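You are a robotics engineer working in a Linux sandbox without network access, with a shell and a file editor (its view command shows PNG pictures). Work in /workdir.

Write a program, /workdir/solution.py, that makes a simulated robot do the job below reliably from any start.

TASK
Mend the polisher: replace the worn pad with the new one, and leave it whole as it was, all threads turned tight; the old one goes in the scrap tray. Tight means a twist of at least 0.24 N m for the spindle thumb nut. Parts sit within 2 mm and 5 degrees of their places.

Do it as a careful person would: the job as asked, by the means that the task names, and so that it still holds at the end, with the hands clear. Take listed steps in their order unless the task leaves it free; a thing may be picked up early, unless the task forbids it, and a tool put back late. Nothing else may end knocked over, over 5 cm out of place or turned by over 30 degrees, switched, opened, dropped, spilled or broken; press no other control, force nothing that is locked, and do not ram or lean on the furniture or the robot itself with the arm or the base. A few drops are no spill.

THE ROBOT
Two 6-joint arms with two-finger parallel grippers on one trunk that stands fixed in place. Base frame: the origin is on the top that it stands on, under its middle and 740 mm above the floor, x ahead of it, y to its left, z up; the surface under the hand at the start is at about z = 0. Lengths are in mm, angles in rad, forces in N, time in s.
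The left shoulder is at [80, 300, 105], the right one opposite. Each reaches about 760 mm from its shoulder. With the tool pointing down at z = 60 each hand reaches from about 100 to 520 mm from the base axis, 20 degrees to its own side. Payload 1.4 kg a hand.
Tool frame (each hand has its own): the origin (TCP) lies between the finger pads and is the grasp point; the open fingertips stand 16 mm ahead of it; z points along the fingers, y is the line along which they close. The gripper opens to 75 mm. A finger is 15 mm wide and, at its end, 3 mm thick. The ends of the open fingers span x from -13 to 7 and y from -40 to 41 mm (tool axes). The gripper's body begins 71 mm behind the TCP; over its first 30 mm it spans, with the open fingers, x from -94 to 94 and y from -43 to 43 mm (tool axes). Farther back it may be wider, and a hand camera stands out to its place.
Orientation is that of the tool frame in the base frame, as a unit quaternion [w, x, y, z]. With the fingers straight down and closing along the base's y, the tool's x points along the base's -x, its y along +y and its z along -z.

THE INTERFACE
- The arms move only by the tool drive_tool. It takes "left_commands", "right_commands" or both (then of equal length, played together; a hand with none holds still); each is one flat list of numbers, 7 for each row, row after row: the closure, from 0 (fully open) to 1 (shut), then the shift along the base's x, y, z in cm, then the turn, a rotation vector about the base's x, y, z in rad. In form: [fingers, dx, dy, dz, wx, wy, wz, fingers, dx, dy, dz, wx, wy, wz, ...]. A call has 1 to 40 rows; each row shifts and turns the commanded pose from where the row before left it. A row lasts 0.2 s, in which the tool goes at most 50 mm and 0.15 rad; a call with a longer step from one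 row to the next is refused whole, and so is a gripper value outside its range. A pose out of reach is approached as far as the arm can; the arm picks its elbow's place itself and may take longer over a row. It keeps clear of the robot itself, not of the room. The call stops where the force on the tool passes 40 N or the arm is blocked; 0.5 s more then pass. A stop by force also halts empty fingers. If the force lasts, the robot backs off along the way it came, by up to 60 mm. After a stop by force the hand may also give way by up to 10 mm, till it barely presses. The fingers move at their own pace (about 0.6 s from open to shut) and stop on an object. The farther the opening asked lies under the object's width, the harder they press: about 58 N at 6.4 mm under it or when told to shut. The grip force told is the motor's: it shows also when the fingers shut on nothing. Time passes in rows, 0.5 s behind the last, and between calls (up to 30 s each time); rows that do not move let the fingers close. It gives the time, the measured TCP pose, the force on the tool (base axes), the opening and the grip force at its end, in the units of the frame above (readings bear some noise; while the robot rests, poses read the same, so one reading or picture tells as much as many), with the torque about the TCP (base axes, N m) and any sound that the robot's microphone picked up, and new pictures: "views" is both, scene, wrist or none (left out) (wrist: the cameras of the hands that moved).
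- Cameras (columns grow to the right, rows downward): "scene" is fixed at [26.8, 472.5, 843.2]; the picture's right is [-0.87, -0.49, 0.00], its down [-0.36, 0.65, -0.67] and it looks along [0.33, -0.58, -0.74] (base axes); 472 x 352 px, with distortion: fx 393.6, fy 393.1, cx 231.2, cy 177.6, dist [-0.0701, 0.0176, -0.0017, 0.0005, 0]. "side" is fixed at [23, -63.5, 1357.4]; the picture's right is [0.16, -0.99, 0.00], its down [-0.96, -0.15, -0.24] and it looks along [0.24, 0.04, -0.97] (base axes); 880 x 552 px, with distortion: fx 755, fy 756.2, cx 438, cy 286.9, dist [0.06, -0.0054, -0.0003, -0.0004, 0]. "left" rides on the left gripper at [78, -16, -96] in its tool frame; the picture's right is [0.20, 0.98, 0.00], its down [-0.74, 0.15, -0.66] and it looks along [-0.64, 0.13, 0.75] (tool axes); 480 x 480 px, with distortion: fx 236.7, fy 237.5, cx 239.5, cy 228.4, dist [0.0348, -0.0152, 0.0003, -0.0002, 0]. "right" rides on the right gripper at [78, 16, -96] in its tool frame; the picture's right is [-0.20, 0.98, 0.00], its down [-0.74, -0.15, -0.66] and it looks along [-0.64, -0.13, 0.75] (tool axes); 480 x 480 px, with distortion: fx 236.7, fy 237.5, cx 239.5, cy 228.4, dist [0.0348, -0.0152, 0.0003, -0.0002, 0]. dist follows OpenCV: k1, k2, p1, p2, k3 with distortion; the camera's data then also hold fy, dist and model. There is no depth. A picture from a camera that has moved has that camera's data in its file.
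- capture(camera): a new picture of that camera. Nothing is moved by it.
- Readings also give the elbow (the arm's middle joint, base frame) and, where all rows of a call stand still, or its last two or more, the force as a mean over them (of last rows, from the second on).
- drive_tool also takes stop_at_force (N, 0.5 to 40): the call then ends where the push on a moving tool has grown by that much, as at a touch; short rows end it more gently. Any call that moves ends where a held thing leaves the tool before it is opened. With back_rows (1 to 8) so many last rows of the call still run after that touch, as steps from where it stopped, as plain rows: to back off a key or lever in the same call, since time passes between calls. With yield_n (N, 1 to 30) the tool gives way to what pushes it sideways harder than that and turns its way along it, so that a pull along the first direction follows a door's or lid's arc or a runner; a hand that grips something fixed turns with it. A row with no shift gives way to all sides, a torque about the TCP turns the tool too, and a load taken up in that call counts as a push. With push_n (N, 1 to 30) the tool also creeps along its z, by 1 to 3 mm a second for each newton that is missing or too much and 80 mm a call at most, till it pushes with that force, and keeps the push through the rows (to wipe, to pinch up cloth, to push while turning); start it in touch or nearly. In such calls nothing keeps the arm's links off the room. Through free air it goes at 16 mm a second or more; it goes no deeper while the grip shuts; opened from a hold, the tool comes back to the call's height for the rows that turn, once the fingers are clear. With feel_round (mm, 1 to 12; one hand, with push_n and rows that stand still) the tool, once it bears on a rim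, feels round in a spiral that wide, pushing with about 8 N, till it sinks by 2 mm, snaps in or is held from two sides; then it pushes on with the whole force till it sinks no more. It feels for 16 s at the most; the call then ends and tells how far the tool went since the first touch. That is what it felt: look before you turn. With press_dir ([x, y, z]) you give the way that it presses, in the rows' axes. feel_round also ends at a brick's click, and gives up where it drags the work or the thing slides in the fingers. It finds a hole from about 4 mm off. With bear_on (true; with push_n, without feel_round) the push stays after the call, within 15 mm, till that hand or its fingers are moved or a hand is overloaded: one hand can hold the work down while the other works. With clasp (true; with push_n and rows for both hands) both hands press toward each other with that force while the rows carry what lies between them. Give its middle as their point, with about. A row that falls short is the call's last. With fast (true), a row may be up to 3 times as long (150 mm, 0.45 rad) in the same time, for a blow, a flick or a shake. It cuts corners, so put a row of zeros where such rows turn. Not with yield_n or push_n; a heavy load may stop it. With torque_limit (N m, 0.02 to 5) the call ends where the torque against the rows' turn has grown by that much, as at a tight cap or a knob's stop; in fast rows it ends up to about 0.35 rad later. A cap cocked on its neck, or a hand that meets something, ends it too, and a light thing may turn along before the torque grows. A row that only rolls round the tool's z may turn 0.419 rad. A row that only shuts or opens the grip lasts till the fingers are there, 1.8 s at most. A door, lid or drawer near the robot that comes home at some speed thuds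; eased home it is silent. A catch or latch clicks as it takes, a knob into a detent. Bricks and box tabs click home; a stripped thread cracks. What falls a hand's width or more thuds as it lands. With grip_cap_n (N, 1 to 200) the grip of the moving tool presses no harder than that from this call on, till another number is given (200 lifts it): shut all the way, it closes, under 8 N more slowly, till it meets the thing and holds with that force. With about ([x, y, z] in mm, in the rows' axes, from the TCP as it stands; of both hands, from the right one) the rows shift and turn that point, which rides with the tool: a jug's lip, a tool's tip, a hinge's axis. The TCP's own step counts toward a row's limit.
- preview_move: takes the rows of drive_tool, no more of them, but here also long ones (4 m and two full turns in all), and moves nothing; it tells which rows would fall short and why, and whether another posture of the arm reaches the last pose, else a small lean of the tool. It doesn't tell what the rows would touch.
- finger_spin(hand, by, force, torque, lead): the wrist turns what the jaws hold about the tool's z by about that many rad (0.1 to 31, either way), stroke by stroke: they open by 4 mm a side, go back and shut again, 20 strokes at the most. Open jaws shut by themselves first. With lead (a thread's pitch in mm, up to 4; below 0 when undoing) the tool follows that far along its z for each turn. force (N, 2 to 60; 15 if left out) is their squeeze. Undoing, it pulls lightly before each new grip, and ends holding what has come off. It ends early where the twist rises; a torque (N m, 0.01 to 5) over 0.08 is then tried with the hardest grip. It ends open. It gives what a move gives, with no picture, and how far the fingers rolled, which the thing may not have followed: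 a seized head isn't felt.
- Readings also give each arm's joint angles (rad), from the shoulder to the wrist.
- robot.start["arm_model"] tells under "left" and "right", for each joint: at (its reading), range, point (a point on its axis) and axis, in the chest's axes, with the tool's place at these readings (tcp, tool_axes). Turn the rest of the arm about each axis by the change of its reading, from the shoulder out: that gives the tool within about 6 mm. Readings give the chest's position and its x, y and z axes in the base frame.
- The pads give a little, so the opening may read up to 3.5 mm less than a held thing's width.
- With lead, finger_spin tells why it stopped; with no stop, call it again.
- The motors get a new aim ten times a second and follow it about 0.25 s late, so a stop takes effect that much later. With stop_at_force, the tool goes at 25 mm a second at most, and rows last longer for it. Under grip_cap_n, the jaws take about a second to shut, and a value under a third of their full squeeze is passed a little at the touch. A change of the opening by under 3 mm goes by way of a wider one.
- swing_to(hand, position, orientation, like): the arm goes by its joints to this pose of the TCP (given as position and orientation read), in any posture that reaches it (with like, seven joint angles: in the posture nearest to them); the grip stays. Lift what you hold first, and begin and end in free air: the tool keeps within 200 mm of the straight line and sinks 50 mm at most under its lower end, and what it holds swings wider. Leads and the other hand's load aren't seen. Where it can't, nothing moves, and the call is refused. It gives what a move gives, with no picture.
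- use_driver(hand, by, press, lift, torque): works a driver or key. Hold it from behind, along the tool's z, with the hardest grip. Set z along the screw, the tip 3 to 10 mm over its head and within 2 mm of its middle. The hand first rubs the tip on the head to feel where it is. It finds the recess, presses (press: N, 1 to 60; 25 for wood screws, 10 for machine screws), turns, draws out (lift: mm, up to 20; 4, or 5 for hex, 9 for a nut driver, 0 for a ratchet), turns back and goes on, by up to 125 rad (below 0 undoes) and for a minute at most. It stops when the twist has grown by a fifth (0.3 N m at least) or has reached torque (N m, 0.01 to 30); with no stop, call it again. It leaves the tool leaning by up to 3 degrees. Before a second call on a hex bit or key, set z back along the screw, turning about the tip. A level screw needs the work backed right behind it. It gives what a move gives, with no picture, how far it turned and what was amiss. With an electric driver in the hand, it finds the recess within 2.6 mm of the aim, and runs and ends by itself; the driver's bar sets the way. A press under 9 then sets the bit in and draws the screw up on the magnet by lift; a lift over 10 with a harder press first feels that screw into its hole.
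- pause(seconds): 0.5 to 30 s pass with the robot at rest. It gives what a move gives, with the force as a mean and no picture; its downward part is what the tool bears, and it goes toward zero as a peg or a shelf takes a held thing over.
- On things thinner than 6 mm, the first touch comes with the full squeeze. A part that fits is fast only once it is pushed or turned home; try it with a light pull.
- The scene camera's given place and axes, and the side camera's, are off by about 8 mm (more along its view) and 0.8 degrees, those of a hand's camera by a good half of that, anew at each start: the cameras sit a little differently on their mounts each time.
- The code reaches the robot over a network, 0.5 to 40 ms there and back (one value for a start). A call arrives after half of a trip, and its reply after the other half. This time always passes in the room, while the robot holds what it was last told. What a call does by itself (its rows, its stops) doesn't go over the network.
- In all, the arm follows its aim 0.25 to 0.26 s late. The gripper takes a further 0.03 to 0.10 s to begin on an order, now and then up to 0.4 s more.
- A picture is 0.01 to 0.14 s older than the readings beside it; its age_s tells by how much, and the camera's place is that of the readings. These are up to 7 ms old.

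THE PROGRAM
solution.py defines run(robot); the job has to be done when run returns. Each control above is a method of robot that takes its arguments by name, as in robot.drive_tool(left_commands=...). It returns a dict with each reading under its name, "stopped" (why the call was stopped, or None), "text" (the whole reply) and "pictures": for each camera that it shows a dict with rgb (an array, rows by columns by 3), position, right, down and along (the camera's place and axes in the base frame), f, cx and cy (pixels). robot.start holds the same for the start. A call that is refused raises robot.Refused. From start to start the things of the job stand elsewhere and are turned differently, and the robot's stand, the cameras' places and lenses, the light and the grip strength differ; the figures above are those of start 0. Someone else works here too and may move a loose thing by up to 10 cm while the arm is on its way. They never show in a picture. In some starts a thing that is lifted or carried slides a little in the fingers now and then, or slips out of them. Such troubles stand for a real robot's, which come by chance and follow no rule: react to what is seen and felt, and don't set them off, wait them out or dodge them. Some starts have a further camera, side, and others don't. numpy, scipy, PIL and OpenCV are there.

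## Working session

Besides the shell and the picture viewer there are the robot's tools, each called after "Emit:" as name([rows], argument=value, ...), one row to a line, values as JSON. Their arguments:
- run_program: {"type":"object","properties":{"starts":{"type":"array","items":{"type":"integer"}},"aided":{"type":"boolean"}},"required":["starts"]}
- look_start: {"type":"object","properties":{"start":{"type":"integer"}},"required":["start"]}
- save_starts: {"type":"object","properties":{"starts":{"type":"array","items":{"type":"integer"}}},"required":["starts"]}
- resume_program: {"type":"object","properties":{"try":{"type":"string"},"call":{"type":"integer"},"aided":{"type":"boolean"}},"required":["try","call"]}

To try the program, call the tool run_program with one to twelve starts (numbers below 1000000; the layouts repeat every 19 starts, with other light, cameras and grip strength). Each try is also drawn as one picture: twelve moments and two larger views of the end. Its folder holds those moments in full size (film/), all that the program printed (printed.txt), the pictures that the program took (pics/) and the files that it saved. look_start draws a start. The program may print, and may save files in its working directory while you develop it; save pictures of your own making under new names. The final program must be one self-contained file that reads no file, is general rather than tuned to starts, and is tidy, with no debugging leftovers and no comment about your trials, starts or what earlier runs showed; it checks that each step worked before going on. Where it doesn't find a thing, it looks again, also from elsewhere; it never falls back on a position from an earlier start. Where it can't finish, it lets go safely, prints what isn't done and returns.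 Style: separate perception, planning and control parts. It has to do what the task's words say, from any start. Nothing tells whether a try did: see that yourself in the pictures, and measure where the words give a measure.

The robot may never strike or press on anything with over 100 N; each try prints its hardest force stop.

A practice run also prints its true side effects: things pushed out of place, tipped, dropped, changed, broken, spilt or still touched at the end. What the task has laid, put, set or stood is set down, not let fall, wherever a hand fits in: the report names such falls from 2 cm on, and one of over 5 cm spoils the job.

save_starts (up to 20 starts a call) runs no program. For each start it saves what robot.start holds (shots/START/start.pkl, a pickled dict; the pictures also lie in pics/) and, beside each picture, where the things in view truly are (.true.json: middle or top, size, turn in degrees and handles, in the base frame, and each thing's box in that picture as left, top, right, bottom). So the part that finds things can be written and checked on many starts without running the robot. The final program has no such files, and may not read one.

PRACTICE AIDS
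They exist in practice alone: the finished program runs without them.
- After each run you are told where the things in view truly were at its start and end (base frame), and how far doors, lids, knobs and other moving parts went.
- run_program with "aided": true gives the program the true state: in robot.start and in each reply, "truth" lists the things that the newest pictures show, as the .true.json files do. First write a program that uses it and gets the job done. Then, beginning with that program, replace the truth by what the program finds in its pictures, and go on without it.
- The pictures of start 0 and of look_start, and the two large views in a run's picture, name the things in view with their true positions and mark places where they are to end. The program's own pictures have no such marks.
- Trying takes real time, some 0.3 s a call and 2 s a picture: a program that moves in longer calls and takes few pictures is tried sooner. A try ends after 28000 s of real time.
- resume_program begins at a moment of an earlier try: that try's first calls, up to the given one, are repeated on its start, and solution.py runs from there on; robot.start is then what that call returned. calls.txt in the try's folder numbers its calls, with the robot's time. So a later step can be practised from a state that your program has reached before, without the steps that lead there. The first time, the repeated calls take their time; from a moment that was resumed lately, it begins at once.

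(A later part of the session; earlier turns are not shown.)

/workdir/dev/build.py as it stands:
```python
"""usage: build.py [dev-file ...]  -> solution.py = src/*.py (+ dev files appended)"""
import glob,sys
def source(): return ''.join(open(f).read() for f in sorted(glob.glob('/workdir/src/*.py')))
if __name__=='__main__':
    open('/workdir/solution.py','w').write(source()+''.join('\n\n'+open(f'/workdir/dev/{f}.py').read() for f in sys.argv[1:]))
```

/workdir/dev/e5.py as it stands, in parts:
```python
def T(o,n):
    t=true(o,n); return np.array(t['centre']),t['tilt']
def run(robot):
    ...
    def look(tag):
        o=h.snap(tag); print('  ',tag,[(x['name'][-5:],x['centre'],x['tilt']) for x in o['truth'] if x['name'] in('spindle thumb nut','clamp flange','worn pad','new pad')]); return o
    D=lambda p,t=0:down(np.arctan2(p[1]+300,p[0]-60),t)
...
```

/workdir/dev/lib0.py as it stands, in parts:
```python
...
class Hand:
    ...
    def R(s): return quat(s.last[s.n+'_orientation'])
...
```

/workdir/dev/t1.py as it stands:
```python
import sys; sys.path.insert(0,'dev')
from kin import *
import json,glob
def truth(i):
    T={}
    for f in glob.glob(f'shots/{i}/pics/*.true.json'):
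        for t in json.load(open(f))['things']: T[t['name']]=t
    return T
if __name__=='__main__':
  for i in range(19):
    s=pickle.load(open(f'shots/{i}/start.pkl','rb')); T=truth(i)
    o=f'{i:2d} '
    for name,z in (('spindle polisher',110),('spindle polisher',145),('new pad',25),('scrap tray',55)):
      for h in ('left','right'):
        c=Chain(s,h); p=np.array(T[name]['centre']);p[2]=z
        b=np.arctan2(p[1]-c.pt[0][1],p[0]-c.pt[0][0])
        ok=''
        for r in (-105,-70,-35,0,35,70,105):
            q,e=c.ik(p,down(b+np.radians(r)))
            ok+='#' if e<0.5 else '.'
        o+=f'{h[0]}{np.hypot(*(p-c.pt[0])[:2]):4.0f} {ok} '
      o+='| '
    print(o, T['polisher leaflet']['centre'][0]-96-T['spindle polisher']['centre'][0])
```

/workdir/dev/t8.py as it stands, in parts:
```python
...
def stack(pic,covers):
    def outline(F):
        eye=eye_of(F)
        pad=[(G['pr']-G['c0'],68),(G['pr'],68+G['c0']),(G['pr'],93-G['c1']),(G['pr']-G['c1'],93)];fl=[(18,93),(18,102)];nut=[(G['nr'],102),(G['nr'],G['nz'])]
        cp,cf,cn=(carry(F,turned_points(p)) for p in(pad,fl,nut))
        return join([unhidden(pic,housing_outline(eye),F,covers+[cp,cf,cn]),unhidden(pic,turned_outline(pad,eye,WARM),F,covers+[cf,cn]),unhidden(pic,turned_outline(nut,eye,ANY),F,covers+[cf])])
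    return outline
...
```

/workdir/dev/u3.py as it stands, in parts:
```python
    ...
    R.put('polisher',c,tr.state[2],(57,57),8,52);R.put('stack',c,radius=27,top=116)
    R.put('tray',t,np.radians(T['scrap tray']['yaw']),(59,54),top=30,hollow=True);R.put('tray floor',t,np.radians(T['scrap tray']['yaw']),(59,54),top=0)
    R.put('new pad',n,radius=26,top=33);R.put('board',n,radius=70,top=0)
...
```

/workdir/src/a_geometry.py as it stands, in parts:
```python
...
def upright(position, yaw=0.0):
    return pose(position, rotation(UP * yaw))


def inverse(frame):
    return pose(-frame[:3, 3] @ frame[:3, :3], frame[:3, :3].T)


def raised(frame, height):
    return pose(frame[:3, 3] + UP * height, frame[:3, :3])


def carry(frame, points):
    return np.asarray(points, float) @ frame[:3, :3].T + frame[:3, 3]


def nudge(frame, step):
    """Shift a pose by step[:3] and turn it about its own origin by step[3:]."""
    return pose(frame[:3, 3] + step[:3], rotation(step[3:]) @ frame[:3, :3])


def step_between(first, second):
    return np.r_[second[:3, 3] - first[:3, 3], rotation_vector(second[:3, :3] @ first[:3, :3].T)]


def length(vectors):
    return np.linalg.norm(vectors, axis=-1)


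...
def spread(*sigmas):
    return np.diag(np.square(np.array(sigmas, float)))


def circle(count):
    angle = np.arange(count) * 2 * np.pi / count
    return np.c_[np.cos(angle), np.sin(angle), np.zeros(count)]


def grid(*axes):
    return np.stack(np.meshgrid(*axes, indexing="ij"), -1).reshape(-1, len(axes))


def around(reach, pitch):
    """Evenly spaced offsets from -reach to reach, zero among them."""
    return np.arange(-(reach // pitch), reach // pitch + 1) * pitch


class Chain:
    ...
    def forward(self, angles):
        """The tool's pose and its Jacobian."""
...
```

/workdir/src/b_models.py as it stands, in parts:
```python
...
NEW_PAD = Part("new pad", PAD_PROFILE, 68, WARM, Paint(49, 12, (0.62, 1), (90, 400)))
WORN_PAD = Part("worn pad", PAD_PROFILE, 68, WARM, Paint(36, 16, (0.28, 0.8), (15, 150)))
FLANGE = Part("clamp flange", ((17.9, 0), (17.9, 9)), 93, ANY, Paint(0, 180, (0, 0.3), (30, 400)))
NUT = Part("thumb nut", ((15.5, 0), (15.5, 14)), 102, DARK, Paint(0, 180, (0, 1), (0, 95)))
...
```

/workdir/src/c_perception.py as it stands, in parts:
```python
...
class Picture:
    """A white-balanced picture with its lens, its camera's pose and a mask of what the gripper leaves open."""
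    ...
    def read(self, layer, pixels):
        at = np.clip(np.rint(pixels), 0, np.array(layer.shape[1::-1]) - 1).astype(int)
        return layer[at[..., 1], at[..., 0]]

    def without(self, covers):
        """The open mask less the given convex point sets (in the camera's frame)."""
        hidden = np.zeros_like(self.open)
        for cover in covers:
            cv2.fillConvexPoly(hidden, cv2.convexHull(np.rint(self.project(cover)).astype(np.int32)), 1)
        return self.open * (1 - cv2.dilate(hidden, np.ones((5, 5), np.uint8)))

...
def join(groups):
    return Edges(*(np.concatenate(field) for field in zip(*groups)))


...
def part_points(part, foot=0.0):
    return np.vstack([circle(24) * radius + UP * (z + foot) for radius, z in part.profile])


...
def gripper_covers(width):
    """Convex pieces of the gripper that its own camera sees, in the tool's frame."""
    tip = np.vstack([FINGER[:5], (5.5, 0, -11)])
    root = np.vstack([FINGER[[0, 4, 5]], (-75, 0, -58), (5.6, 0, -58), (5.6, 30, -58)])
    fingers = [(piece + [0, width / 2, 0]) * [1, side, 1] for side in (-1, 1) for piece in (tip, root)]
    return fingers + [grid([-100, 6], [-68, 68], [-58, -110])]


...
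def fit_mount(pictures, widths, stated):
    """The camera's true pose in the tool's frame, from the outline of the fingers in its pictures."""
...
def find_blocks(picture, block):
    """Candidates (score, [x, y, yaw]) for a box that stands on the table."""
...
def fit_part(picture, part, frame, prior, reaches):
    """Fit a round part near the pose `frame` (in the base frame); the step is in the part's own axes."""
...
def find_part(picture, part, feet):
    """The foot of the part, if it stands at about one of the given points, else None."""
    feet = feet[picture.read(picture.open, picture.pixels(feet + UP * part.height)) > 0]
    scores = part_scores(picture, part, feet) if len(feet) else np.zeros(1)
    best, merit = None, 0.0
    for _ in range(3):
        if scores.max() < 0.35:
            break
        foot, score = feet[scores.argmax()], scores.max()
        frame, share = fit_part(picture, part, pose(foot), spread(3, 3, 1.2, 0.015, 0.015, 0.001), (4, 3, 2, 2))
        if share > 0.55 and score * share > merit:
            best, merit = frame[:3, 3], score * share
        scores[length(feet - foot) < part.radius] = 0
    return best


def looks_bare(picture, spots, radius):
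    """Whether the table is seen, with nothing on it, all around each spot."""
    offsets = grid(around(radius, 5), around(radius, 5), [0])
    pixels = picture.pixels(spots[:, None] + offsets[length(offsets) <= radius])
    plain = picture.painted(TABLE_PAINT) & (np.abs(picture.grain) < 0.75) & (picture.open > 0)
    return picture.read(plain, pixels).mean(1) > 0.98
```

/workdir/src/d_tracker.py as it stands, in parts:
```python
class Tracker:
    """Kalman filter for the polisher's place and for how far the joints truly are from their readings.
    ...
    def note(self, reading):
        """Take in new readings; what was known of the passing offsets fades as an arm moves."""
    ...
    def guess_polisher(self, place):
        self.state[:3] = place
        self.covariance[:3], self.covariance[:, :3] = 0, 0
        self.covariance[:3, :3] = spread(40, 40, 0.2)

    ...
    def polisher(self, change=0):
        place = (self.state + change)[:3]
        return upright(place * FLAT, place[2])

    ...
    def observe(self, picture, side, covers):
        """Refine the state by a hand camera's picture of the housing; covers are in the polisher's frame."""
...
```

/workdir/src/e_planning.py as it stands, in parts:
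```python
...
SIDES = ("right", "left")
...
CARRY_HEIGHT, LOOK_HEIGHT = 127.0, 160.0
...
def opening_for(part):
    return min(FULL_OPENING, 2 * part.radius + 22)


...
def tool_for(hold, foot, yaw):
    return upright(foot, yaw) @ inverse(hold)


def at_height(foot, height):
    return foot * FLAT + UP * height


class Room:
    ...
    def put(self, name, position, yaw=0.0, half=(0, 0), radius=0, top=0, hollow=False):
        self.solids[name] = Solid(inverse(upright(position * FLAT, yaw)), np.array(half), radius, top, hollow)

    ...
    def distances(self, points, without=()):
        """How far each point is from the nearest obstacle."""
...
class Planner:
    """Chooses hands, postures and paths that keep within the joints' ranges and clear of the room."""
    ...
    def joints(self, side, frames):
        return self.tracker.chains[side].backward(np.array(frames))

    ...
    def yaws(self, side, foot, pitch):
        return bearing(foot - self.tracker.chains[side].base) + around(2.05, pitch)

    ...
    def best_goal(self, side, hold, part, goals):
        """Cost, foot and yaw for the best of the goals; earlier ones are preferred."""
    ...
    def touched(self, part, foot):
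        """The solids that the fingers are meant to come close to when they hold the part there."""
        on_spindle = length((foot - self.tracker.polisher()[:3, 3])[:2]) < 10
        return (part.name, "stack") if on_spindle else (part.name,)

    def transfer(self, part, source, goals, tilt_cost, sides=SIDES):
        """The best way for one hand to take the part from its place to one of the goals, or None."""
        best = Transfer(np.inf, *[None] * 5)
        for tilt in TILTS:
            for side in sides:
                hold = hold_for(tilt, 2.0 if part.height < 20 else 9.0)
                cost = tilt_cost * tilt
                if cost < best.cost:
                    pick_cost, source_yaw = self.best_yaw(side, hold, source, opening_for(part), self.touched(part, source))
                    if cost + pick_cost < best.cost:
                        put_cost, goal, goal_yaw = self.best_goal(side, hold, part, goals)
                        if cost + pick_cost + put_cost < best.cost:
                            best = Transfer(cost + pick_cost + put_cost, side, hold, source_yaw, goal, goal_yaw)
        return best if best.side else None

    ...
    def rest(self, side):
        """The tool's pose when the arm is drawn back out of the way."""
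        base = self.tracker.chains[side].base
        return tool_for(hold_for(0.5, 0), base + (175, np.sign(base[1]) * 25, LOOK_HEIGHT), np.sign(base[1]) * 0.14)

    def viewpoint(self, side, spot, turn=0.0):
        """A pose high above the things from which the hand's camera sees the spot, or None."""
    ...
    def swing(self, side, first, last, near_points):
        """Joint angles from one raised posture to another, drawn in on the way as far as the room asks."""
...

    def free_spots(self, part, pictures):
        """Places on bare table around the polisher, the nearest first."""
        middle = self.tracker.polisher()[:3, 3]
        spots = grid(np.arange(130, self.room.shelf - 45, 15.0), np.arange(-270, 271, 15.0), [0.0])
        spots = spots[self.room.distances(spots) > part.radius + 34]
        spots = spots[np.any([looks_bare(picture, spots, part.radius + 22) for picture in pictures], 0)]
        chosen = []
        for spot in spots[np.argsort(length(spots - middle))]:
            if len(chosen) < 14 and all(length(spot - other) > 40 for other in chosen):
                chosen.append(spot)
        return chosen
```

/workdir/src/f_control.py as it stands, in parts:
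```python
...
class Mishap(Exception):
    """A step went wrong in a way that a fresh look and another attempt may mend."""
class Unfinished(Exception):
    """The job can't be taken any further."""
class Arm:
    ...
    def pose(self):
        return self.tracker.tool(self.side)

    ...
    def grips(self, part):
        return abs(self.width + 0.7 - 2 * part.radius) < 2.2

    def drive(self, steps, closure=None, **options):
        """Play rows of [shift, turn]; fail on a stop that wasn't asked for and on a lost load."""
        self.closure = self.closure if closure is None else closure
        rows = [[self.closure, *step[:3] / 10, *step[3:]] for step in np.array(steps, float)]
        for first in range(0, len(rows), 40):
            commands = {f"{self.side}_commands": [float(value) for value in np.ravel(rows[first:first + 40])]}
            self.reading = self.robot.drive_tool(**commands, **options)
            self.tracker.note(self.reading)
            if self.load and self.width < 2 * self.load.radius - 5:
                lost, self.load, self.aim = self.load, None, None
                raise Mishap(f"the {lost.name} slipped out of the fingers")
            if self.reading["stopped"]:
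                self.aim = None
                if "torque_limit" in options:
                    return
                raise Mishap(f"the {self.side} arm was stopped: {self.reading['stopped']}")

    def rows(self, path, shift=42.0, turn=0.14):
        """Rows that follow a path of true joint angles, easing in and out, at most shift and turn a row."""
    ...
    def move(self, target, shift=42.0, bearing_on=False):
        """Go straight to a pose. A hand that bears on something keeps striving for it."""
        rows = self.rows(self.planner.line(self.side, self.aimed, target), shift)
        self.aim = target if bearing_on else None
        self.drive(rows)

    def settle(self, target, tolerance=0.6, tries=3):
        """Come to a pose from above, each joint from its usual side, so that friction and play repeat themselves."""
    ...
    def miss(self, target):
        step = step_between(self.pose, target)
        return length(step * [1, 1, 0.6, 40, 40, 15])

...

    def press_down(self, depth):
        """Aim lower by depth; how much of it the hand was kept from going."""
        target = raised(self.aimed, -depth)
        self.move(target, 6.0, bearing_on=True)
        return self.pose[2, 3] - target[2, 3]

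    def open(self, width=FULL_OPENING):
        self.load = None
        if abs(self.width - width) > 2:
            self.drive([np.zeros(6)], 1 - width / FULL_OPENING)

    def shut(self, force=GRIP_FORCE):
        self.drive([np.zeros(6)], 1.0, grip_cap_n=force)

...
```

```bash
cd /workdir; python - <<'EOF'
p='/workdir/src/e_planning.py';s=open(p).read()
s=s.replace('''        spots = spots[self.room.distances(spots) > part.radius + 34]
        spots = spots[np.any([looks_bare(picture, spots, part.radius + 22) for picture in pictures], 0)]
        chosen = []
        for spot in spots[np.argsort(length(spots - middle))]:
            if len(chosen) < 14 and all(length(spot - other) > 40 for other in chosen):
''','''        spots = spots[self.room.distances(spots) > part.radius + 18]
        spots = spots[np.any([looks_bare(picture, spots, part.radius + 14) for picture in pictures], 0)]
        crowding = np.maximum(part.radius + 55 - self.room.distances(spots), 0)
        chosen = []
        for spot in spots[np.argsort(length(spots - middle) + 2 * crowding)]:
            if len(chosen) < 14 and all(length(spot - other) > 35 for other in chosen):
''').replace('''"""Places on bare table around the polisher, the nearest first."""''','''"""Places on bare table around the polisher, the near and roomy ones first."""''').replace('''return (part.name, "stack") if on_spindle else (part.name,)''','''return (part.name, "stack" if on_spindle else "board")''')
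open(p,'w').write(s)
p='/workdir/src/c_perception.py';s=open(p).read()
s=s.replace('''        frame, share = fit_part(picture, part, pose(foot), spread(3, 3, 1.2, 0.015, 0.015, 0.001), (4, 3, 2, 2))
''','''        prior = spread(5, 5, 0.5 + 0.15 * part.height, 0.015, 0.015, 0.001)
        frame, share = fit_part(picture, part, pose(foot), prior, (5, 3, 2, 2))
''')
open(p,'w').write(s)
EOF
cat > src/g_job.py <<'EOF'


# =============================================================================
# The job
# =============================================================================

class Bench:
    """Where the things are, kept in step with the planner's room."""

    def __init__(self, planner):
        self.tracker, self.room = planner.tracker, planner.room
        self.stack = {part: part.seat for part in (WORN_PAD, FLANGE, NUT)}
        self.lying = {}
        self.tray = self.board = None

    def on_axis(self, height):
        return at_height(self.tracker.polisher()[:3, 3], height)

    def foot(self, part):
        return self.on_axis(self.stack[part]) if part in self.stack else self.lying.get(part)

    def forget(self, part):
        self.stack.pop(part, None)
        self.lying.pop(part, None)
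        self.room.solids.pop(part.name, None)

    def note_part(self, part, foot):
        self.forget(part)
        if length(foot - self.on_axis(foot[2])) < 6 and foot[2] > HOUSING.top:
            self.stack[part] = foot[2]
        else:
            self.lying[part] = foot
            self.room.put(part.name, foot, radius=part.radius, top=foot[2] + part.height)

    def note_polisher(self):
        middle = self.on_axis(0)
        self.room.put(HOUSING.name, middle, self.tracker.state[2], np.subtract(HOUSING.half, 8), 8, HOUSING.top + 1)
        self.room.put("stack", middle, radius=28, top=SPINDLE_TIP)
        self.room.depths[HOUSING.name] = middle[0] + HOUSING.half[0] + 1

    def note_tray(self, place):
        self.tray = upright(place * FLAT, place[2])
        self.room.put(TRAY.name, place, place[2], np.subtract(TRAY.half, 2), top=TRAY.top, hollow=True)
        self.room.put("tray floor", place, place[2], TRAY.half, top=-20)
        self.room.depths[TRAY.name] = place[0] + TRAY.half[0] + 6

    def note_neighbour(self, place):
        self.room.put(NEIGHBOUR.name, place, 0, NEIGHBOUR.half, 8, NEIGHBOUR.top + 5)

    def note_board(self, middle):
        self.board = middle * FLAT
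        self.room.put("board", middle, radius=70, top=BOARD_TOP)

    def in_tray(self, points, margin=0.0):
        return (np.abs(carry(inverse(self.tray), points)[..., :2]) < np.subtract(TRAY.half, 3 + margin)).all(-1)

    def feet_around(self, middle, reach, pitch=2.5):
        """Points at which a loose part could stand, on whatever lies under them."""
        feet = middle * FLAT + grid(around(reach, pitch), around(reach, pitch), [0])
        feet = feet[(length(feet - middle * FLAT) <= reach) & (feet[:, 0] > 20) & (feet[:, 0] < self.room.shelf + 30)]
        if self.board is not None:
            feet[length(feet - self.board) < 56, 2] = BOARD_TOP
        if self.tray is not None:
            feet[self.in_tray(feet), 2] = TRAY_FLOOR
        feet[(np.abs(carry(inverse(self.tracker.polisher()), feet)[:, :2]) < HOUSING.half).all(1), 2] = HOUSING.top
        return feet


class Job:
    """The steps of the repair. Each looks before it acts and checks what it has done."""

    def __init__(self, robot):
        self.robot = robot
        self.tracker = Tracker(robot.start)
        self.planner = Planner(self.tracker)
        self.bench = Bench(self.planner)
        self.arms = {side: Arm(robot, self.planner, side) for side in SIDES}
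        self.working = None
        self.overviews = []

    # ---- Hands ----

    def use(self, side):
        """Draw the other hand back and return this one."""
        if self.working and self.working.side != side:
            self.withdraw(self.working)
        self.working = self.arms[side]
        return self.working

    def withdraw(self, arm):
        arm.rise()
        arm.swing(self.planner.rest(arm.side))

    def hover(self, arm, hold, foot, yaw):
        arm.rise()
        arm.swing(tool_for(hold, at_height(foot, CARRY_HEIGHT), yaw))

    # ---- Looking ----

    def look(self, arm, needs_polisher=False):
        """A picture from the hand; the housing in it refines the hand's pose."""
        picture = arm.picture()
        covers = [part_points(part, height) for part, height in self.bench.stack.items()]
        covers.append(np.vstack([circle(8) * 18 + UP * NEW_PAD.seat, circle(8) * 5 + UP * SPINDLE_TIP]))
        if arm.load:
            covers.append(carry(inverse(self.tracker.polisher()) @ arm.pose @ arm.hold, part_points(arm.load) * 1.1))
        if self.tracker.observe(picture, arm.side, covers):
            self.bench.note_polisher()
        elif needs_polisher:
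            raise Mishap("the polisher isn't seen where it was")
        return picture

    def fixed_views(self):
        cameras = [name for name in ("side", "scene") if name in self.robot.start["pictures"]]
        return [Picture(self.robot.capture(camera=name)["pictures"][name]) for name in cameras]

    def hand_views(self, spot=None):
        """Pictures from above, one viewpoint after another: of the given spot, then of the whole bench."""
        for side in sorted(SIDES, key=lambda side: 0 if spot is None else length(spot - self.arms[side].chain.base)):
            mirror = np.sign(self.arms[side].chain.base[1])
            spots = [np.array([x, y * mirror, 0.0]) for x, y in ((300, 230), (330, 80), (190, 120), (220, -30))]
            for middle, turn in [(spot, turn) for turn in (0, 0.7, -0.7) if spot is not None] + [(s, 0) for s in spots]:
                view = self.planner.viewpoint(side, middle, turn)
                if view is not None:
                    arm = self.use(side)
                    arm.rise()
                    arm.swing(view)
                    yield arm

    def survey(self):
        """Find the polisher, the tray and the new pad, and learn how each hand truly stands."""
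        for arm in self.arms.values():
            first, first_width = Picture(self.robot.start["pictures"][arm.side]), arm.width
            arm.move(raised(arm.pose, 12))
            self.withdraw(arm)
            arm.open()
            self.tracker.mounts[arm.side] = fit_mount(
                [first, Picture(self.robot.capture(camera=arm.side)["pictures"][arm.side])],
                [first_width, arm.width], self.tracker.mounts[arm.side])
        fixed = self.fixed_views()
        self.tracker.guess_polisher(self.find_block(HOUSING, fixed))
        self.bench.note_polisher()
        for side in SIDES[::-1]:
            self.calibrate(side)
        for picture in fixed:
            self.align(picture)
        self.overviews += fixed
        self.bench.note_tray(self.find_block(TRAY, self.overviews))
        neighbour = self.best_block(NEIGHBOUR, self.overviews)
        if neighbour is not None:
            self.bench.note_neighbour(neighbour)
        self.bench.note_board(self.find(NEW_PAD, fixed + self.overviews))

    def calibrate(self, side):
        """Look at the polisher from two viewpoints."""
        seen = 0
        for turn in (0, 0.5, -0.5, 0.25, -0.25):
            view = self.planner.viewpoint(side, self.bench.on_axis(0), turn * np.sign(self.arms[side].chain.base[1]))
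            if view is not None and seen < 2:
                arm = self.use(side)
                arm.swing(view)
                try:
                    self.overviews.append(self.look(arm, needs_polisher=True))
                    seen += 1
                except Mishap:
                    continue
        if not seen:
            raise Unfinished(f"the {side} hand's camera doesn't find the polisher")

    def align(self, picture):
        """Shift a fixed camera so that it sees the polisher where the hands found it."""
        apart = [(self.tracker.state[:3] - place) * FLAT for _, place in find_blocks(picture, HOUSING)]
        picture.camera[:3, 3] += min([gap for gap in apart if length(gap) < 60], key=length, default=0)

    def best_block(self, block, pictures):
        """The box's place in the picture that shows it best; drawings of it on the shelf lie farther off."""
        found = [min([box for box in find_blocks(picture, block) if box[0] > 0.25], key=lambda box: box[1][0], default=(0, None))
                 for picture in pictures]
        return max(found, key=lambda box: box[0])[1]

    def find_block(self, block, pictures):
        place = self.best_block(block, pictures)
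        views = self.hand_views()
        while place is None:
            arm = next(views, None)
            if arm is None:
                raise Unfinished(f"the {block.name} is nowhere to be seen")
            place = self.best_block(block, [arm.picture()])
        return place

    def spot(self, part, picture, middle, reach):
        """Look for a part in one picture, on the spindle and around a point; note and return its foot."""
        feet = self.bench.feet_around(middle, reach)
        for other, foot in self.bench.lying.items():
            if other is not part:
                feet = feet[length((feet - foot) * FLAT) > other.radius + part.radius - 6]
        feet = feet[length(feet - self.bench.on_axis(HOUSING.top)) > COLLAR_RADIUS]
        foot = find_part(picture, part, feet)
        if foot is not None:
            self.bench.note_part(part, foot)
        return foot

    def find(self, part, pictures=(), near=None):
        """Look for a part all over the bench."""
        self.bench.forget(part)
        middle = np.array([260.0, 0, 0])
        for picture in pictures:
            if self.spot(part, picture, middle, 400) is not None:
                return self.bench.foot(part)
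        for arm in self.hand_views(near):
            picture = self.look(arm)
            if self.on_spindle(part, picture) or self.spot(part, picture, middle, 400) is not None:
                return self.bench.foot(part)
        raise Unfinished(f"the {part.name} is nowhere to be seen")

    def on_spindle(self, part, picture):
        """Whether the part is seen on the spindle, above what is there already; notes its height."""
        low = max([NEW_PAD.seat] + [other.seat + other.height for other in self.bench.stack if other is not part])
        foot = find_part(picture, part, np.array([self.bench.on_axis(z) for z in np.arange(low, SPINDLE_TIP - 3, 1.5)]))
        if foot is None or length(foot - self.bench.on_axis(foot[2])) > 4:
            return False
        self.bench.note_part(part, foot)
        return True

    def look_at_load(self, arm, picture):
        """See how the held part sits in the fingers now."""
        frame, share = fit_part(picture, arm.load, arm.pose @ arm.hold, spread(1.5, 0.5, 1.5, 0.01, 0.03, 0.001), (9, 6, 4, 3, 2, 2))
        if share > 0.5:
            arm.hold = inverse(arm.pose) @ frame

    # ---- Picking and placing ----

    def grasp(self, part, plan):
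        """Take hold of a part; False if it isn't where the plan expects it."""
        arm, planned = self.use(plan.side), self.bench.foot(part)
        arm.rise()
        arm.open(opening_for(part))
        self.hover(arm, plan.hold, planned, plan.source_yaw)

        def tool(height):
            return raised(tool_for(plan.hold, self.bench.foot(part), plan.source_yaw), height)

        if part in self.bench.stack:
            self.look(arm, needs_polisher=True)
        else:
            for height, reach in ((65, 125), (part.height + 6, 25)):
                arm.settle(tool(height), tries=1)
                foot = self.spot(part, self.look(arm), planned, reach)
                if foot is None:
                    self.find(part, near=planned)
                if foot is None or length((foot - planned) * FLAT) > 15:
                    return False
        arm.settle(tool(0), tolerance=1.2)
        seen = inverse(arm.pose) @ upright(self.bench.foot(part), plan.source_yaw)
        arm.shut()
        if not arm.grips(part):
            arm.open(opening_for(part))
            raise Mishap(f"the fingers didn't close on the {part.name}")
        arm.load, arm.hold = part, nudge(plan.hold, step_between(plan.hold, seen) * [1, 0, 1, 0, 1, 0])
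        self.bench.forget(part)
        return True

    def lower(self, arm, height):
        """Lower the load till it bears on something, at most a little under the given height of its foot."""
        depth = arm.foot[2] - height + 4
        while arm.press_down(depth) < 2.5 and arm.foot[2] > height - 8:
            depth = 3

    def set_down(self, arm, foot, yaw):
        part = arm.load
        self.hover(arm, arm.hold, foot, yaw)
        self.look_at_load(arm, self.look(arm))
        arm.settle(tool_for(arm.hold, foot + UP * 6, yaw), tolerance=2.5, tries=2)
        self.lower(arm, foot[2])
        foot = at_height(arm.foot, foot[2])
        arm.open(2 * part.radius + 12)
        self.bench.note_part(part, foot)
        arm.rise()

    def put_on_spindle(self, arm, yaw):
        part = arm.load
        self.hover(arm, arm.hold, self.bench.on_axis(0), yaw)
        for aside in ((0, 0), (1.8, 0), (-1.8, 0), (0, 1.5), (0, -1.5), (3.4, 0), (-3.4, 0)):
            for attempt in range(4):
                self.look_at_load(arm, self.look(arm, needs_polisher=True))
                target = tool_for(arm.hold, carry(upright(self.bench.on_axis(SPINDLE_TIP + 4), yaw), (*aside, 0)), yaw)
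                if attempt and arm.miss(target) < 0.8:
                    break
                arm.settle(target)
            arm.press_down(arm.foot[2] - SPINDLE_TIP + 7)
            if arm.foot[2] < SPINDLE_TIP - 3:
                break
            arm.move(target)
        else:
            raise Mishap(f"the {part.name} doesn't go over the spindle")
        seat = THREAD_TOP if part is NUT else part.seat
        self.lower(arm, seat)
        arm.open(opening_for(part))
        self.bench.note_part(part, self.bench.on_axis(seat))
        arm.rise()

    def tray_spots(self):
        middle = at_height(self.bench.tray[:3, 3], TRAY_FLOOR)
        return [middle - (15, 0, 0), middle]

    def shift(self, part, goals, tilt_cost):
        """Carry a part to one of the goals."""
        while True:
            plan = self.planner.transfer(part, self.bench.foot(part), goals, tilt_cost)
            if plan is None:
                raise Unfinished(f"no hand can carry the {part.name} to its place")
            if self.grasp(part, plan):
                break
        arm = self.arms[plan.side]
        if plan.goal[2] > HOUSING.top:
            self.put_on_spindle(arm, plan.goal_yaw)
        else:
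            self.set_down(arm, plan.goal, plan.goal_yaw)

    # ---- The thread ----

    def stroke_path(self, stroke, yaws, rise):
        return self.planner.joints(stroke.side, [tool_for(stroke.hold, self.bench.on_axis(NUT.seat + rise), yaw) for yaw in yaws])

    def reach_nut(self, stroke, yaw, rise):
        arm = self.use(stroke.side)
        arm.rise()
        arm.open(opening_for(NUT))
        self.hover(arm, stroke.hold, self.bench.on_axis(0), yaw)
        self.look(arm, needs_polisher=True)
        arm.settle(tool_for(stroke.hold, self.bench.on_axis(NUT.seat + rise), yaw), tolerance=1.2)
        return arm

    def wind(self, arm, path, turn, **options):
        first = self.planner.joints(arm.side, [arm.aimed])
        arm.aim = arm.chain.forward(path[-1])[0]
        arm.drive(arm.rows(np.vstack([first, path[1:]]), turn=turn), fast=turn > 0.15, **options)

    def unscrew(self):
        """Turn the nut till a light pull lifts it; it is then in the fingers."""
        stroke = self.planner.stroke()
        if stroke is None:
            raise Unfinished("no hand can turn the nut")
        arm, rise = self.reach_nut(stroke, stroke.yaws[0], 0), 0.0
        sweep = stroke.yaws[-1] - stroke.yaws[0]
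        for count in range(int(70 / sweep)):
            arm.shut(45 if count == 0 else 30)
            if not arm.grips(NUT):
                raise Mishap("the fingers didn't close on the nut")
            rise = min(rise + THREAD_PITCH * sweep / (2 * np.pi), THREAD_TOP - NUT.seat)
            self.wind(arm, self.stroke_path(stroke, stroke.yaws, rise), 0.28)
            before, level = arm.pose, arm.aim
            arm.move(raised(level, 12), bearing_on=True)
            if arm.pose[2, 3] - before[2, 3] > 5:
                arm.load, arm.hold, arm.aim = NUT, inverse(before) @ upright(self.bench.on_axis(THREAD_TOP), stroke.yaws[-1]), None
                self.bench.forget(NUT)
                return arm
            arm.move(level, bearing_on=True)
            arm.open(opening_for(NUT))
            self.wind(arm, self.stroke_path(stroke, stroke.yaws[::-1], rise), 0.32)
        raise Unfinished("the nut doesn't come off its thread")

    def mend(self):
        self.survey()
        arm = self.unscrew()
        _, spot, yaw = self.planner.best_goal(arm.side, arm.hold, NUT, self.planner.free_spots(NUT, self.overviews))
        self.set_down(arm, spot, yaw)
        self.shift(FLANGE, self.planner.free_spots(FLANGE, self.overviews), 3)
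        self.shift(WORN_PAD, self.tray_spots(), 1)
        for part in (NEW_PAD, FLANGE, NUT):
            self.shift(part, [self.bench.on_axis(part.seat)], 4)


def run(robot):
    Job(robot).mend()
EOF
cat > dev/spy.py <<'EOF'
# ---- dev only: logging, replay of an earlier try's calls
import pickle as _pk, traceback as _tb, functools as _ft, time as _time, os as _os
np.set_printoptions(precision=1, suppress=True, linewidth=200)
_LOG=[]; _TXT=[]; REPLAY=globals().get('REPLAY')
def say(*a): _TXT.append(' '.join(str(x) for x in a))
class Spy:
    def __init__(s,robot):
        s.r=robot; s.Refused=getattr(robot,'Refused',RuntimeError); s.start=robot.start; s.old=[]; s.truth={}; s.t=0
        if REPLAY:
            L=_pk.load(open(f'/workdir/runs/{REPLAY[0]}/log.pkl','rb')); s.start=L[0][2]; s.old=L[1:REPLAY[1]+1]
        _LOG.append(('start',{},s.start))
    def __getattr__(s,name):
        def call(**k):
            if s.old:
                n,_,o=s.old.pop(0); assert n==name,(len(_LOG),n,name)
            else: o=getattr(s.r,name)(**k)
            _LOG.append((name,k,o)); s.t=o.get('time_s',s.t)
            for t in o.get('truth',[]): s.truth[t['name']]=t
            if name=='drive_tool':
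                h='left' if 'left_commands' in k else 'right'; R=np.reshape(k[h+'_commands'],(-1,7))
                say(f"      #{len(_LOG)-1} t={s.t} {h[0]} n={len(R)} c={R[0,0]:.2f} d={R[:,1:4].sum(0)*10} w={R[:,6].sum():.2f} p={o[h+'_position']} F={o[h+'_ft_force']} Mz={o[h+'_moment'][2]} W={o[h+'_width']}",o['stopped'] or '',*[l for l in o['text'].split('\n') if 'sound' in l.lower() or 'heard' in l.lower()])
            else: say(f"      #{len(_LOG)-1} {name} {k}",[(t['name'][-5:],t['centre'],t['tilt']) for t in o.get('truth',[]) if t['name'] in('spindle thumb nut','clamp flange','worn pad','new pad')] or '')
            return o
        return call
def _short(v):
    if isinstance(v,Part) or isinstance(v,Block): return v.name
    if isinstance(v,Arm): return v.side
    if isinstance(v,Transfer): return f"<{v.side} c{v.cost:.1f} tilt{np.arccos(min(1,-v.hold[2,2])):.2f} {v.source_yaw:.1f}>{v.goal_yaw:.1f} {v.goal}>"
    if isinstance(v,Stroke): return f"<{v.side} tilt{np.arccos(min(1,-v.hold[2,2])):.2f} {v.yaws[0]:.1f}..{v.yaws[-1]:.1f}>"
    if isinstance(v,np.ndarray): return str(v) if v.size<=6 else (str(v[:3,3]) if v.shape==(4,4) else '')
    if isinstance(v,(float,np.floating)): return f'{v:.2f}'
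    if isinstance(v,(int,str,bool,np.bool_)) or v is None: return str(v)
    return ''
def _wrap(cls,name,pre=False,extra=None):
    if not hasattr(cls,name): return
    f=getattr(cls,name)
    @_ft.wraps(f)
    def g(s,*a,**k):
        if pre: say(f'== {name}',*map(_short,a))
        st=extra(s,a,None) if extra else None
        try: r=f(s,*a,**k)
        except (Mishap,Unfinished) as e:
            if not getattr(e,'said',0): say('!!',name,repr(e)); e.said=1
            raise
        if not pre: say(f'   {name}',*map(_short,a),'->',_short(r),extra(s,a,st) if extra else '')
        return r
    setattr(cls,name,g)
_D=[1,1,1,57.3,57.3,57.3]
_fo=fit_outline
def fit_outline(*a):
    fit_outline.last=_fo(*a); return fit_outline.last
def _obs(s,a,st):
    now=inverse(s.polisher())@s.tool(a[1])
    return now if st is None else f'share {fit_outline.last.share:.2f} moved {step_between(st,now)*_D} pol {s.state[:2]}'
def _load(s,a,st):
    arm=a[0]
    return arm.hold if st is None else f'share {fit_outline.last.share:.2f} moved {step_between(st,arm.hold)*_D} foot-axis {arm.foot-s.bench.on_axis(0)}'
_wrap(Tracker,'observe',extra=_obs); _wrap(Job,'look_at_load',extra=_load)
_wrap(Arm,'settle',extra=lambda s,a,st:0 if st is None else f'miss {step_between(s.pose,a[0])*_D}')
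_wrap(Arm,'press_down',extra=lambda s,a,st:0 if st is None else f'foot {s.foot if s.load else None}')
for _n in('transfer','stroke'): _wrap(Planner,_n)
for _n in('best_block','spot','on_spindle'): _wrap(Job,_n,extra=lambda s,a,st:0 if st is None else f'share {fit_outline.last.share:.2f}')
for _n in('survey','calibrate','find','grasp','set_down','put_on_spindle','shift','unscrew','screw_on','withdraw','recover','give_up','inspect'): _wrap(Job,_n,pre=True)
_ji=Job.__init__
def _init(s,robot): _ji(s,robot); Job.it=s
Job.__init__=_init
_run=run
def run(robot):
    spy=Spy(robot); t0=_time.process_time()
    try:
        _run(spy)
        if 'experiment' in globals(): experiment(Job.it,spy)
    except Exception: say(_tb.format_exc()); print(_tb.format_exc()[-700:])
    finally:
        _pk.dump(_LOG,open('log.pkl','wb')); open('trace.txt','w').write('\n'.join(_TXT)+'\n')
        print('cpu',round(_time.process_time()-t0),*[l[:150] for l in _TXT if l.startswith('!!')][:4],sep='\n')
EOF
python dev/build.py spy; python -c "import solution"; cat > dev/u4.py <<'EOF'
# offline test of find_part on run 006 + fixed start pictures
import sys,pickle,time; sys.path.insert(0,'dev')
import build; exec(build.source())
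from t1 import truth
for i in range(19):
    st=pickle.load(open(f'shots/{i}/start.pkl','rb'));T=truth(i);t0=time.time();o=f'{i} '
    for cam in('scene','side'):
        feet=grid(np.arange(60,T['scrap tray']['centre'][0]+96,2.5),np.arange(-400,400,2.5),[0])
        f=find_part(Picture(st['pictures'][cam]),NEW_PAD,feet)
        o+=str(None if f is None else np.round(f-T['new pad']['centre']))
    print(o,round(time.time()-t0,1))
st=pickle.load(open('shots/1/start.pkl','rb'));tr=Tracker(st);h='right'
L=pickle.load(open('runs/006_start1/log.pkl','rb'));os=[st]+[o for t,_,o in L if t=='new0' and 'truth' in o][-1:]
tr.mounts[h]=fit_mount([Picture(o['pictures'][h]) for o in os],[o[h+'_width'] for o in os],tr.mounts[h]);tr.guess_polisher([171,17,0]);tr.covariance[:2,:2]=np.eye(2)*.25
for t,_,o in L:
    tr.note(o)
    if h in o.get('pictures',{}):
        p=Picture(o['pictures'][h]);p.open=p.without([carry(inverse(tr.mounts[h]),c) for c in gripper_covers(o[h+'_width'])]);p.camera=tr.tool(h)@tr.mounts[h]
        b=tr.tool(h);ok=tr.observe(p,h,[part_points(WORN_PAD,68),part_points(FLANGE,93)]);s=f'{t:12s} {ok!s:5} {np.round(tr.tool(h)[:3,3]-b[:3,3],1)}'
        feet=grid(np.arange(60,420,2.5),np.arange(-300,300,2.5),[0])
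        for part,n in((NUT,'spindle thumb nut'),(FLANGE,'clamp flange'),(WORN_PAD,'worn pad')):
            f=find_part(p,part,feet);c=[x for x in o['truth'] if x['name']==n][0]['centre']
            s+=f' | {n[-5:]} '+('-' if c[2]>20 else '')+str(None if f is None else np.round(f+UP*part.height/2-c,1))
        print(s)
EOF
python dev/u4.py
```

```text
0 [-21.  15. -23.][  6.   4. -24.] 4.2
1 [ 32.  -1. -22.][  3.   2. -24.] 1.9
2 [-25.   7. -24.][ -3.  -3. -26.] 1.7
3 [  8.  -8. -22.][ 11.  11. -25.] 1.8
4 [  6. -13. -23.][  8. -10. -24.] 1.8
5 [ 10.  -7. -20.][  4.  -7. -23.] 2.7
6 [  5. -19. -22.][  2.   5. -26.] 2.4
7 [ 32. -58. -19.][ -1.  -4. -24.] 1.7
8 [ -9. -15. -23.][  8.   4. -24.] 1.8
9 [ 21.   7. -22.][  5.   1. -24.] 2.9
10 [  6. -20. -23.][  1.  -3. -24.] 2.9
11 [  9. -14. -23.][  2.   1. -26.] 1.4
12 [ 12.  -9. -23.][ 16.   5. -24.] 2.8
13 [-26. -10. -22.][ -4.   5. -26.] 2.2
14 [ 11.  -5. -20.][ -2.  -9. -24.] 2.1
15 [ -6.   3. -23.][  6.  -2. -24.] 1.7
16 [ 10.   8. -23.][ -2.  14. -24.] 2.5
17 [  6.   5. -25.][ -0.  -0. -25.] 2.0
18 [ -6.   2. -24.][ -3.  -2. -24.] 2.1
nutup        True  [ 2.3 -3.9 -1.1] | b nut -None | lange -None | n pad -None
nutcarry     True  [-0.8  0.9  1.7] | b nut -None | lange -None | n pad -None
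nutlow       True  [ 0.6 -0.5  0.3] | b nut -None | lange -None | n pad -None
nuttouch     True  [ 0.4 -0.   0.1] | b nut [ 2.3  0.5 -1.6] | lange -None | n pad -None
nutdown      True  [ 1.7 -1.   0.3] | b nut [ 2.5  0.  -1.7] | lange -None | n pad -None
nutfar       True  [-1.2  1.8  0.5] | b nut [ 1.8  0.1 -1.6] | lange -[ 94.4 -91.8 -93.8] | n pad -None
flange       True  [-1.5 -0.5 -1.9] | b nut [ 0.8  0.  -1.3] | lange -None | n pad -None
flange_low   True  [ 0.1 -0.3 -0.8] | b nut [ 1.5 -0.3 -1.8] | lange -None | n pad -None
flange_grip  True  [ 0. -0. -0.] | b nut [ 2.1 -0.3 -2.6] | lange -None | n pad -None
flange_up    True  [0.7 0.4 0. ] | b nut [ 0.9 -0.2 -1. ] | lange -None | n pad -None
fl_low       False [0. 0. 0.] | b nut None | lange -None | n pad -None
fl_touch     False [0. 0. 0.] | b nut None | lange [-0.2  0.1 -1.5] | n pad -None
fl_down      False [0. 0. 0.] | b nut [ 0.9  0.8 -3. ] | lange [13.  66.1 -1.2] | n pad -None
fl_far       True  [1.  0.4 1.7] | b nut [ 2.2  1.  -2.3] | lange [ 0.9 -0.  -0.6] | n pad -None
pad          True  [-0.9 -0.8 -1.8] | b nut [-0.3  0.4  0.2] | lange None | n pad -None
pad_low      True  [ 0.8 -0.7 -0.8] | b nut [ 2.8 -0.2 -3.1] | lange [16.5 65.4 -1.2] | n pad -None
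pad_grip     True  [-0.2  0.2  0.1] | b nut [ 2.9 -0.4 -3.4] | lange None | n pad -None
pad_up       True  [0.  0.1 0. ] | b nut [ 0.3  0.1 -0.5] | lange None | n pad -None
pad_carry    True  [-0.8  0.6  0. ] | b nut [ 0.8 -0.  -0.6] | lange [13.  64.1 -0.5] | n pad -None
pad_low      True  [ 0.4 -1.4  1. ] | b nut [ 0.6 -1.   0.3] | lange None | n pad -None
pad_touch    True  [ 0.7 -0.3 -0.1] | b nut [ 0.6 -1.7  0.6] | lange None | n pad -None
pad_down     True  [ 1.1 -0.2  0.5] | b nut [ 0.9 -1.7  0.9] | lange [17.8 60.5 -2.6] | n pad [ 0.9 -0.8 -0.4]
bare         True  [-1.   0.6 -0.9] | b nut [ 0.9 -0.4 -1.3] | lange None | n pad [ 1.2  0.6 -2.4]
bare2        True  [-1.3 -0.5 -1. ] | b nut [ 1.6 -0.5 -2.5] | lange None | n pad [ 2.6  0.9 -3.4]
new0         True  [-0.1  0.3  0.6] | b nut [1.5 0.6 0.1] | lange [-0.1 -0.  -0.9] | n pad [ 1.8  0.9 -2.2]
new1         True  [ 1.  -1.  -0.1] | b nut [21.9 61.5  0.2] | lange None | n pad None
```

```bash
cd /workdir; sed -i 's/prior = spread(5, 5, 0.5 + 0.15 \* part.height, 0.015/prior = spread(5, 5, 4 if part is NEW_PAD else 0.6, 0.015/' src/c_perception.py; python dev/build.py spy
```

```text
(no output)
```

Emit:
run_program(starts=[1,4,10], aided=true)

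```text
start 1: the program ran to its end; ended at 48 s after 30 calls; force stops 0; side effects: sp flange is still touched; picture: runs/007_start1/film.png
truly, at the start (base frame, mm): spindle polisher middle [171.0, 17.0, 58.0], turned -91.0 degrees; new pad middle [143.0, -131.0, 21.0], turned -91.0 degrees; clamp flange middle [171.0, 17.0, 97.0], turned -91.0 degrees; spindle thumb nut middle [171.0, 17.0, 109.0], turned -91.0 degrees; worn pad middle [171.0, 17.0, 81.0], turned -91.0 degrees; scrap top [315.0, 160.0, 4.0], turned -90.0 degrees; red plug middle [230.0, -290.0, 7.0], turned 90.0 degrees; yellow plug middle [230.0, -355.0, 7.0], turned 90.0 degrees; scrap tray middle [315.0, 160.0, 15.0], turned -90.0 degrees; blue plug middle [230.0, -420.0, 7.0], turned 90.0 degrees; pad board middle [143.0, -131.0, 4.0], turned -91.0 degrees; polisher leaflet middle [497.0, -72.0, 303.0], turned -90.0 degrees; wiring chart middle [491.0, -520.0, 303.0], turned -90.0 degrees
truly, at the end (base frame, mm): spindle polisher middle [171.0, 16.0, 58.0], turned -91.0 degrees; new pad middle [143.0, -131.0, 21.0], turned -91.0 degrees; clamp flange middle [171.0, 17.0, 98.0], turned -90.0 degrees; spindle thumb nut middle [171.0, 16.0, 110.0], turned 139.0 degrees; worn pad middle [171.0, 17.0, 81.0], turned -91.0 degrees; scrap top [315.0, 160.0, 4.0], turned -90.0 degrees; pad board middle [143.0, -131.0, 4.0], turned -91.0 degrees; scrap tray middle [315.0, 160.0, 15.0], turned -90.0 degrees; red plug middle [230.0, -290.0, 7.0], turned 90.0 degrees; polisher leaflet middle [497.0, -72.0, 303.0], turned -90.0 degrees; yellow plug middle [230.0, -355.0, 7.0], turned 90.0 degrees
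Traceback (most recent call last):
  File "solution.py", line 1394, in run
    _run(spy)
    ~~~~^^^^^
  File "solution.py", line 1321, in run
    Job(robot).mend()
    ~~~~~~~~~~~~~~~^^
  File "solution.py", line 1311, in mend
    arm = self.unscrew()
  File "solution.py", line 1364, in g
    try: r=f(s,*a,**k)
           ~^^^^^^^^^^
  File "solution.py", line 1295, in unscrew
    raise Mishap("the fingers didn't close on the nut")
<run_path>.Mishap: the fingers didn't close on the nut

cpu
11
!! unscrew Mishap("the fingers didn't close on the nut")

start 4: the program ran to its end; ended at 49 s after 31 calls; force stops 0; side effects: sp flange is still touched; picture: runs/007_start4/film.png
truly, at the start (base frame, mm): spindle polisher middle [323.0, -98.0, 58.0], turned -84.0 degrees; new pad middle [216.0, -240.0, 21.0], turned -94.0 degrees; clamp flange middle [323.0, -98.0, 97.0], turned -84.0 degrees; spindle thumb nut middle [323.0, -98.0, 109.0], turned -84.0 degrees; worn pad middle [323.0, -98.0, 81.0], turned -84.0 degrees; scrap top [315.0, 110.0, 4.0], turned -90.0 degrees; yellow plug middle [230.0, -405.0, 7.0], turned 90.0 degrees; red plug middle [230.0, -340.0, 7.0], turned 90.0 degrees; blue plug middle [230.0, -470.0, 7.0], turned 90.0 degrees; pad board middle [216.0, -240.0, 4.0], turned -94.0 degrees; scrap tray middle [315.0, 110.0, 15.0], turned -90.0 degrees; wiring chart middle [491.0, -570.0, 303.0], turned -90.0 degrees; polisher leaflet middle [491.0, -78.0, 303.0], turned -91.0 degrees
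truly, at the end (base frame, mm): spindle polisher middle [323.0, -98.0, 58.0], turned -84.0 degrees; new pad middle [216.0, -240.0, 21.0], turned -94.0 degrees; clamp flange middle [323.0, -99.0, 98.0], turned -95.0 degrees; spindle thumb nut middle [323.0, -98.0, 109.0], turned 41.0 degrees; worn pad middle [323.0, -99.0, 81.0], turned -86.0 degrees; scrap top [315.0, 110.0, 4.0], turned -90.0 degrees; polisher leaflet middle [491.0, -78.0, 303.0], turned -91.0 degrees; pad board middle [216.0, -240.0, 4.0], turned -94.0 degrees; scrap tray middle [315.0, 110.0, 15.0], turned -90.0 degrees; red plug middle [230.0, -340.0, 7.0], turned 90.0 degrees; yellow plug middle [230.0, -405.0, 7.0], turned 90.0 degrees; blue plug middle [230.0, -470.0, 7.0], turned 90.0 degrees
Traceback (most recent call last):
  File "solution.py", line 1394, in run
    _run(spy)
    ~~~~^^^^^
  File "solution.py", line 1321, in run
    Job(robot).mend()
    ~~~~~~~~~~~~~~~^^
  File "solution.py", line 1311, in mend
    arm = self.unscrew()
  File "solution.py", line 1364, in g
    try: r=f(s,*a,**k)
           ~^^^^^^^^^^
  File "solution.py", line 1295, in unscrew
    raise Mishap("the fingers didn't close on the nut")
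<run_path>.Mishap: the fingers didn't close on the nut

cpu
12
!! unscrew Mishap("the fingers didn't close on the nut")

start 10: the program ran to its end; ended at 49 s after 29 calls; force stops 0; side effects: sp flange is still touched; sp nut is still touched; picture: runs/007_start10/film.png
truly, at the start (base frame, mm): spindle polisher middle [287.0, 131.0, 58.0], turned -43.0 degrees; new pad middle [321.0, -121.0, 21.0], turned -94.0 degrees; clamp flange middle [287.0, 131.0, 97.0], turned -43.0 degrees; spindle thumb nut middle [287.0, 131.0, 109.0], turned -43.0 degrees; worn pad middle [287.0, 131.0, 81.0], turned -43.0 degrees; scrap top [465.0, 110.0, 4.0], turned -90.0 degrees; red plug middle [380.0, -340.0, 7.0], turned 90.0 degrees; yellow plug middle [380.0, -405.0, 7.0], turned 90.0 degrees; blue plug middle [380.0, -470.0, 7.0], turned 90.0 degrees; pad board middle [321.0, -121.0, 4.0], turned -94.0 degrees; scrap tray middle [465.0, 110.0, 15.0], turned -90.0 degrees; polisher leaflet middle [642.0, -90.0, 303.0], turned -91.0 degrees; wiring chart middle [641.0, -570.0, 303.0], turned -90.0 degrees
truly, at the end (base frame, mm): spindle polisher middle [287.0, 131.0, 58.0], turned -43.0 degrees; new pad middle [321.0, -121.0, 21.0], turned -94.0 degrees; clamp flange middle [287.0, 131.0, 97.0], turned -43.0 degrees; spindle thumb nut middle [287.0, 131.0, 109.0], turned -43.0 degrees; worn pad middle [287.0, 131.0, 80.0], turned -43.0 degrees; scrap top [465.0, 110.0, 4.0], turned -90.0 degrees; scrap tray middle [465.0, 110.0, 15.0], turned -90.0 degrees; red plug middle [380.0, -340.0, 7.0], turned 90.0 degrees; yellow plug middle [380.0, -405.0, 7.0], turned 90.0 degrees; blue plug middle [380.0, -470.0, 7.0], turned 90.0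 degrees; pad board middle [321.0, -121.0, 4.0], turned -94.0 degrees; polisher leaflet middle [642.0, -90.0, 303.0], turned -91.0 degrees
Traceback (most recent call last):
  File "solution.py", line 1394, in run
    _run(spy)
    ~~~~^^^^^
  File "solution.py", line 1321, in run
    Job(robot).mend()
    ~~~~~~~~~~~~~~~^^
  File "solution.py", line 1311, in mend
    arm = self.unscrew()
  File "solution.py", line 1364, in g
    try: r=f(s,*a,**k)
           ~^^^^^^^^^^
  File "solution.py", line 1295, in unscrew
    raise Mishap("the fingers didn't close on the nut")
<run_path>.Mishap: the fingers didn't close on the nut

cpu
12
!! unscrew Mishap("the fingers didn't close on the nut")
```

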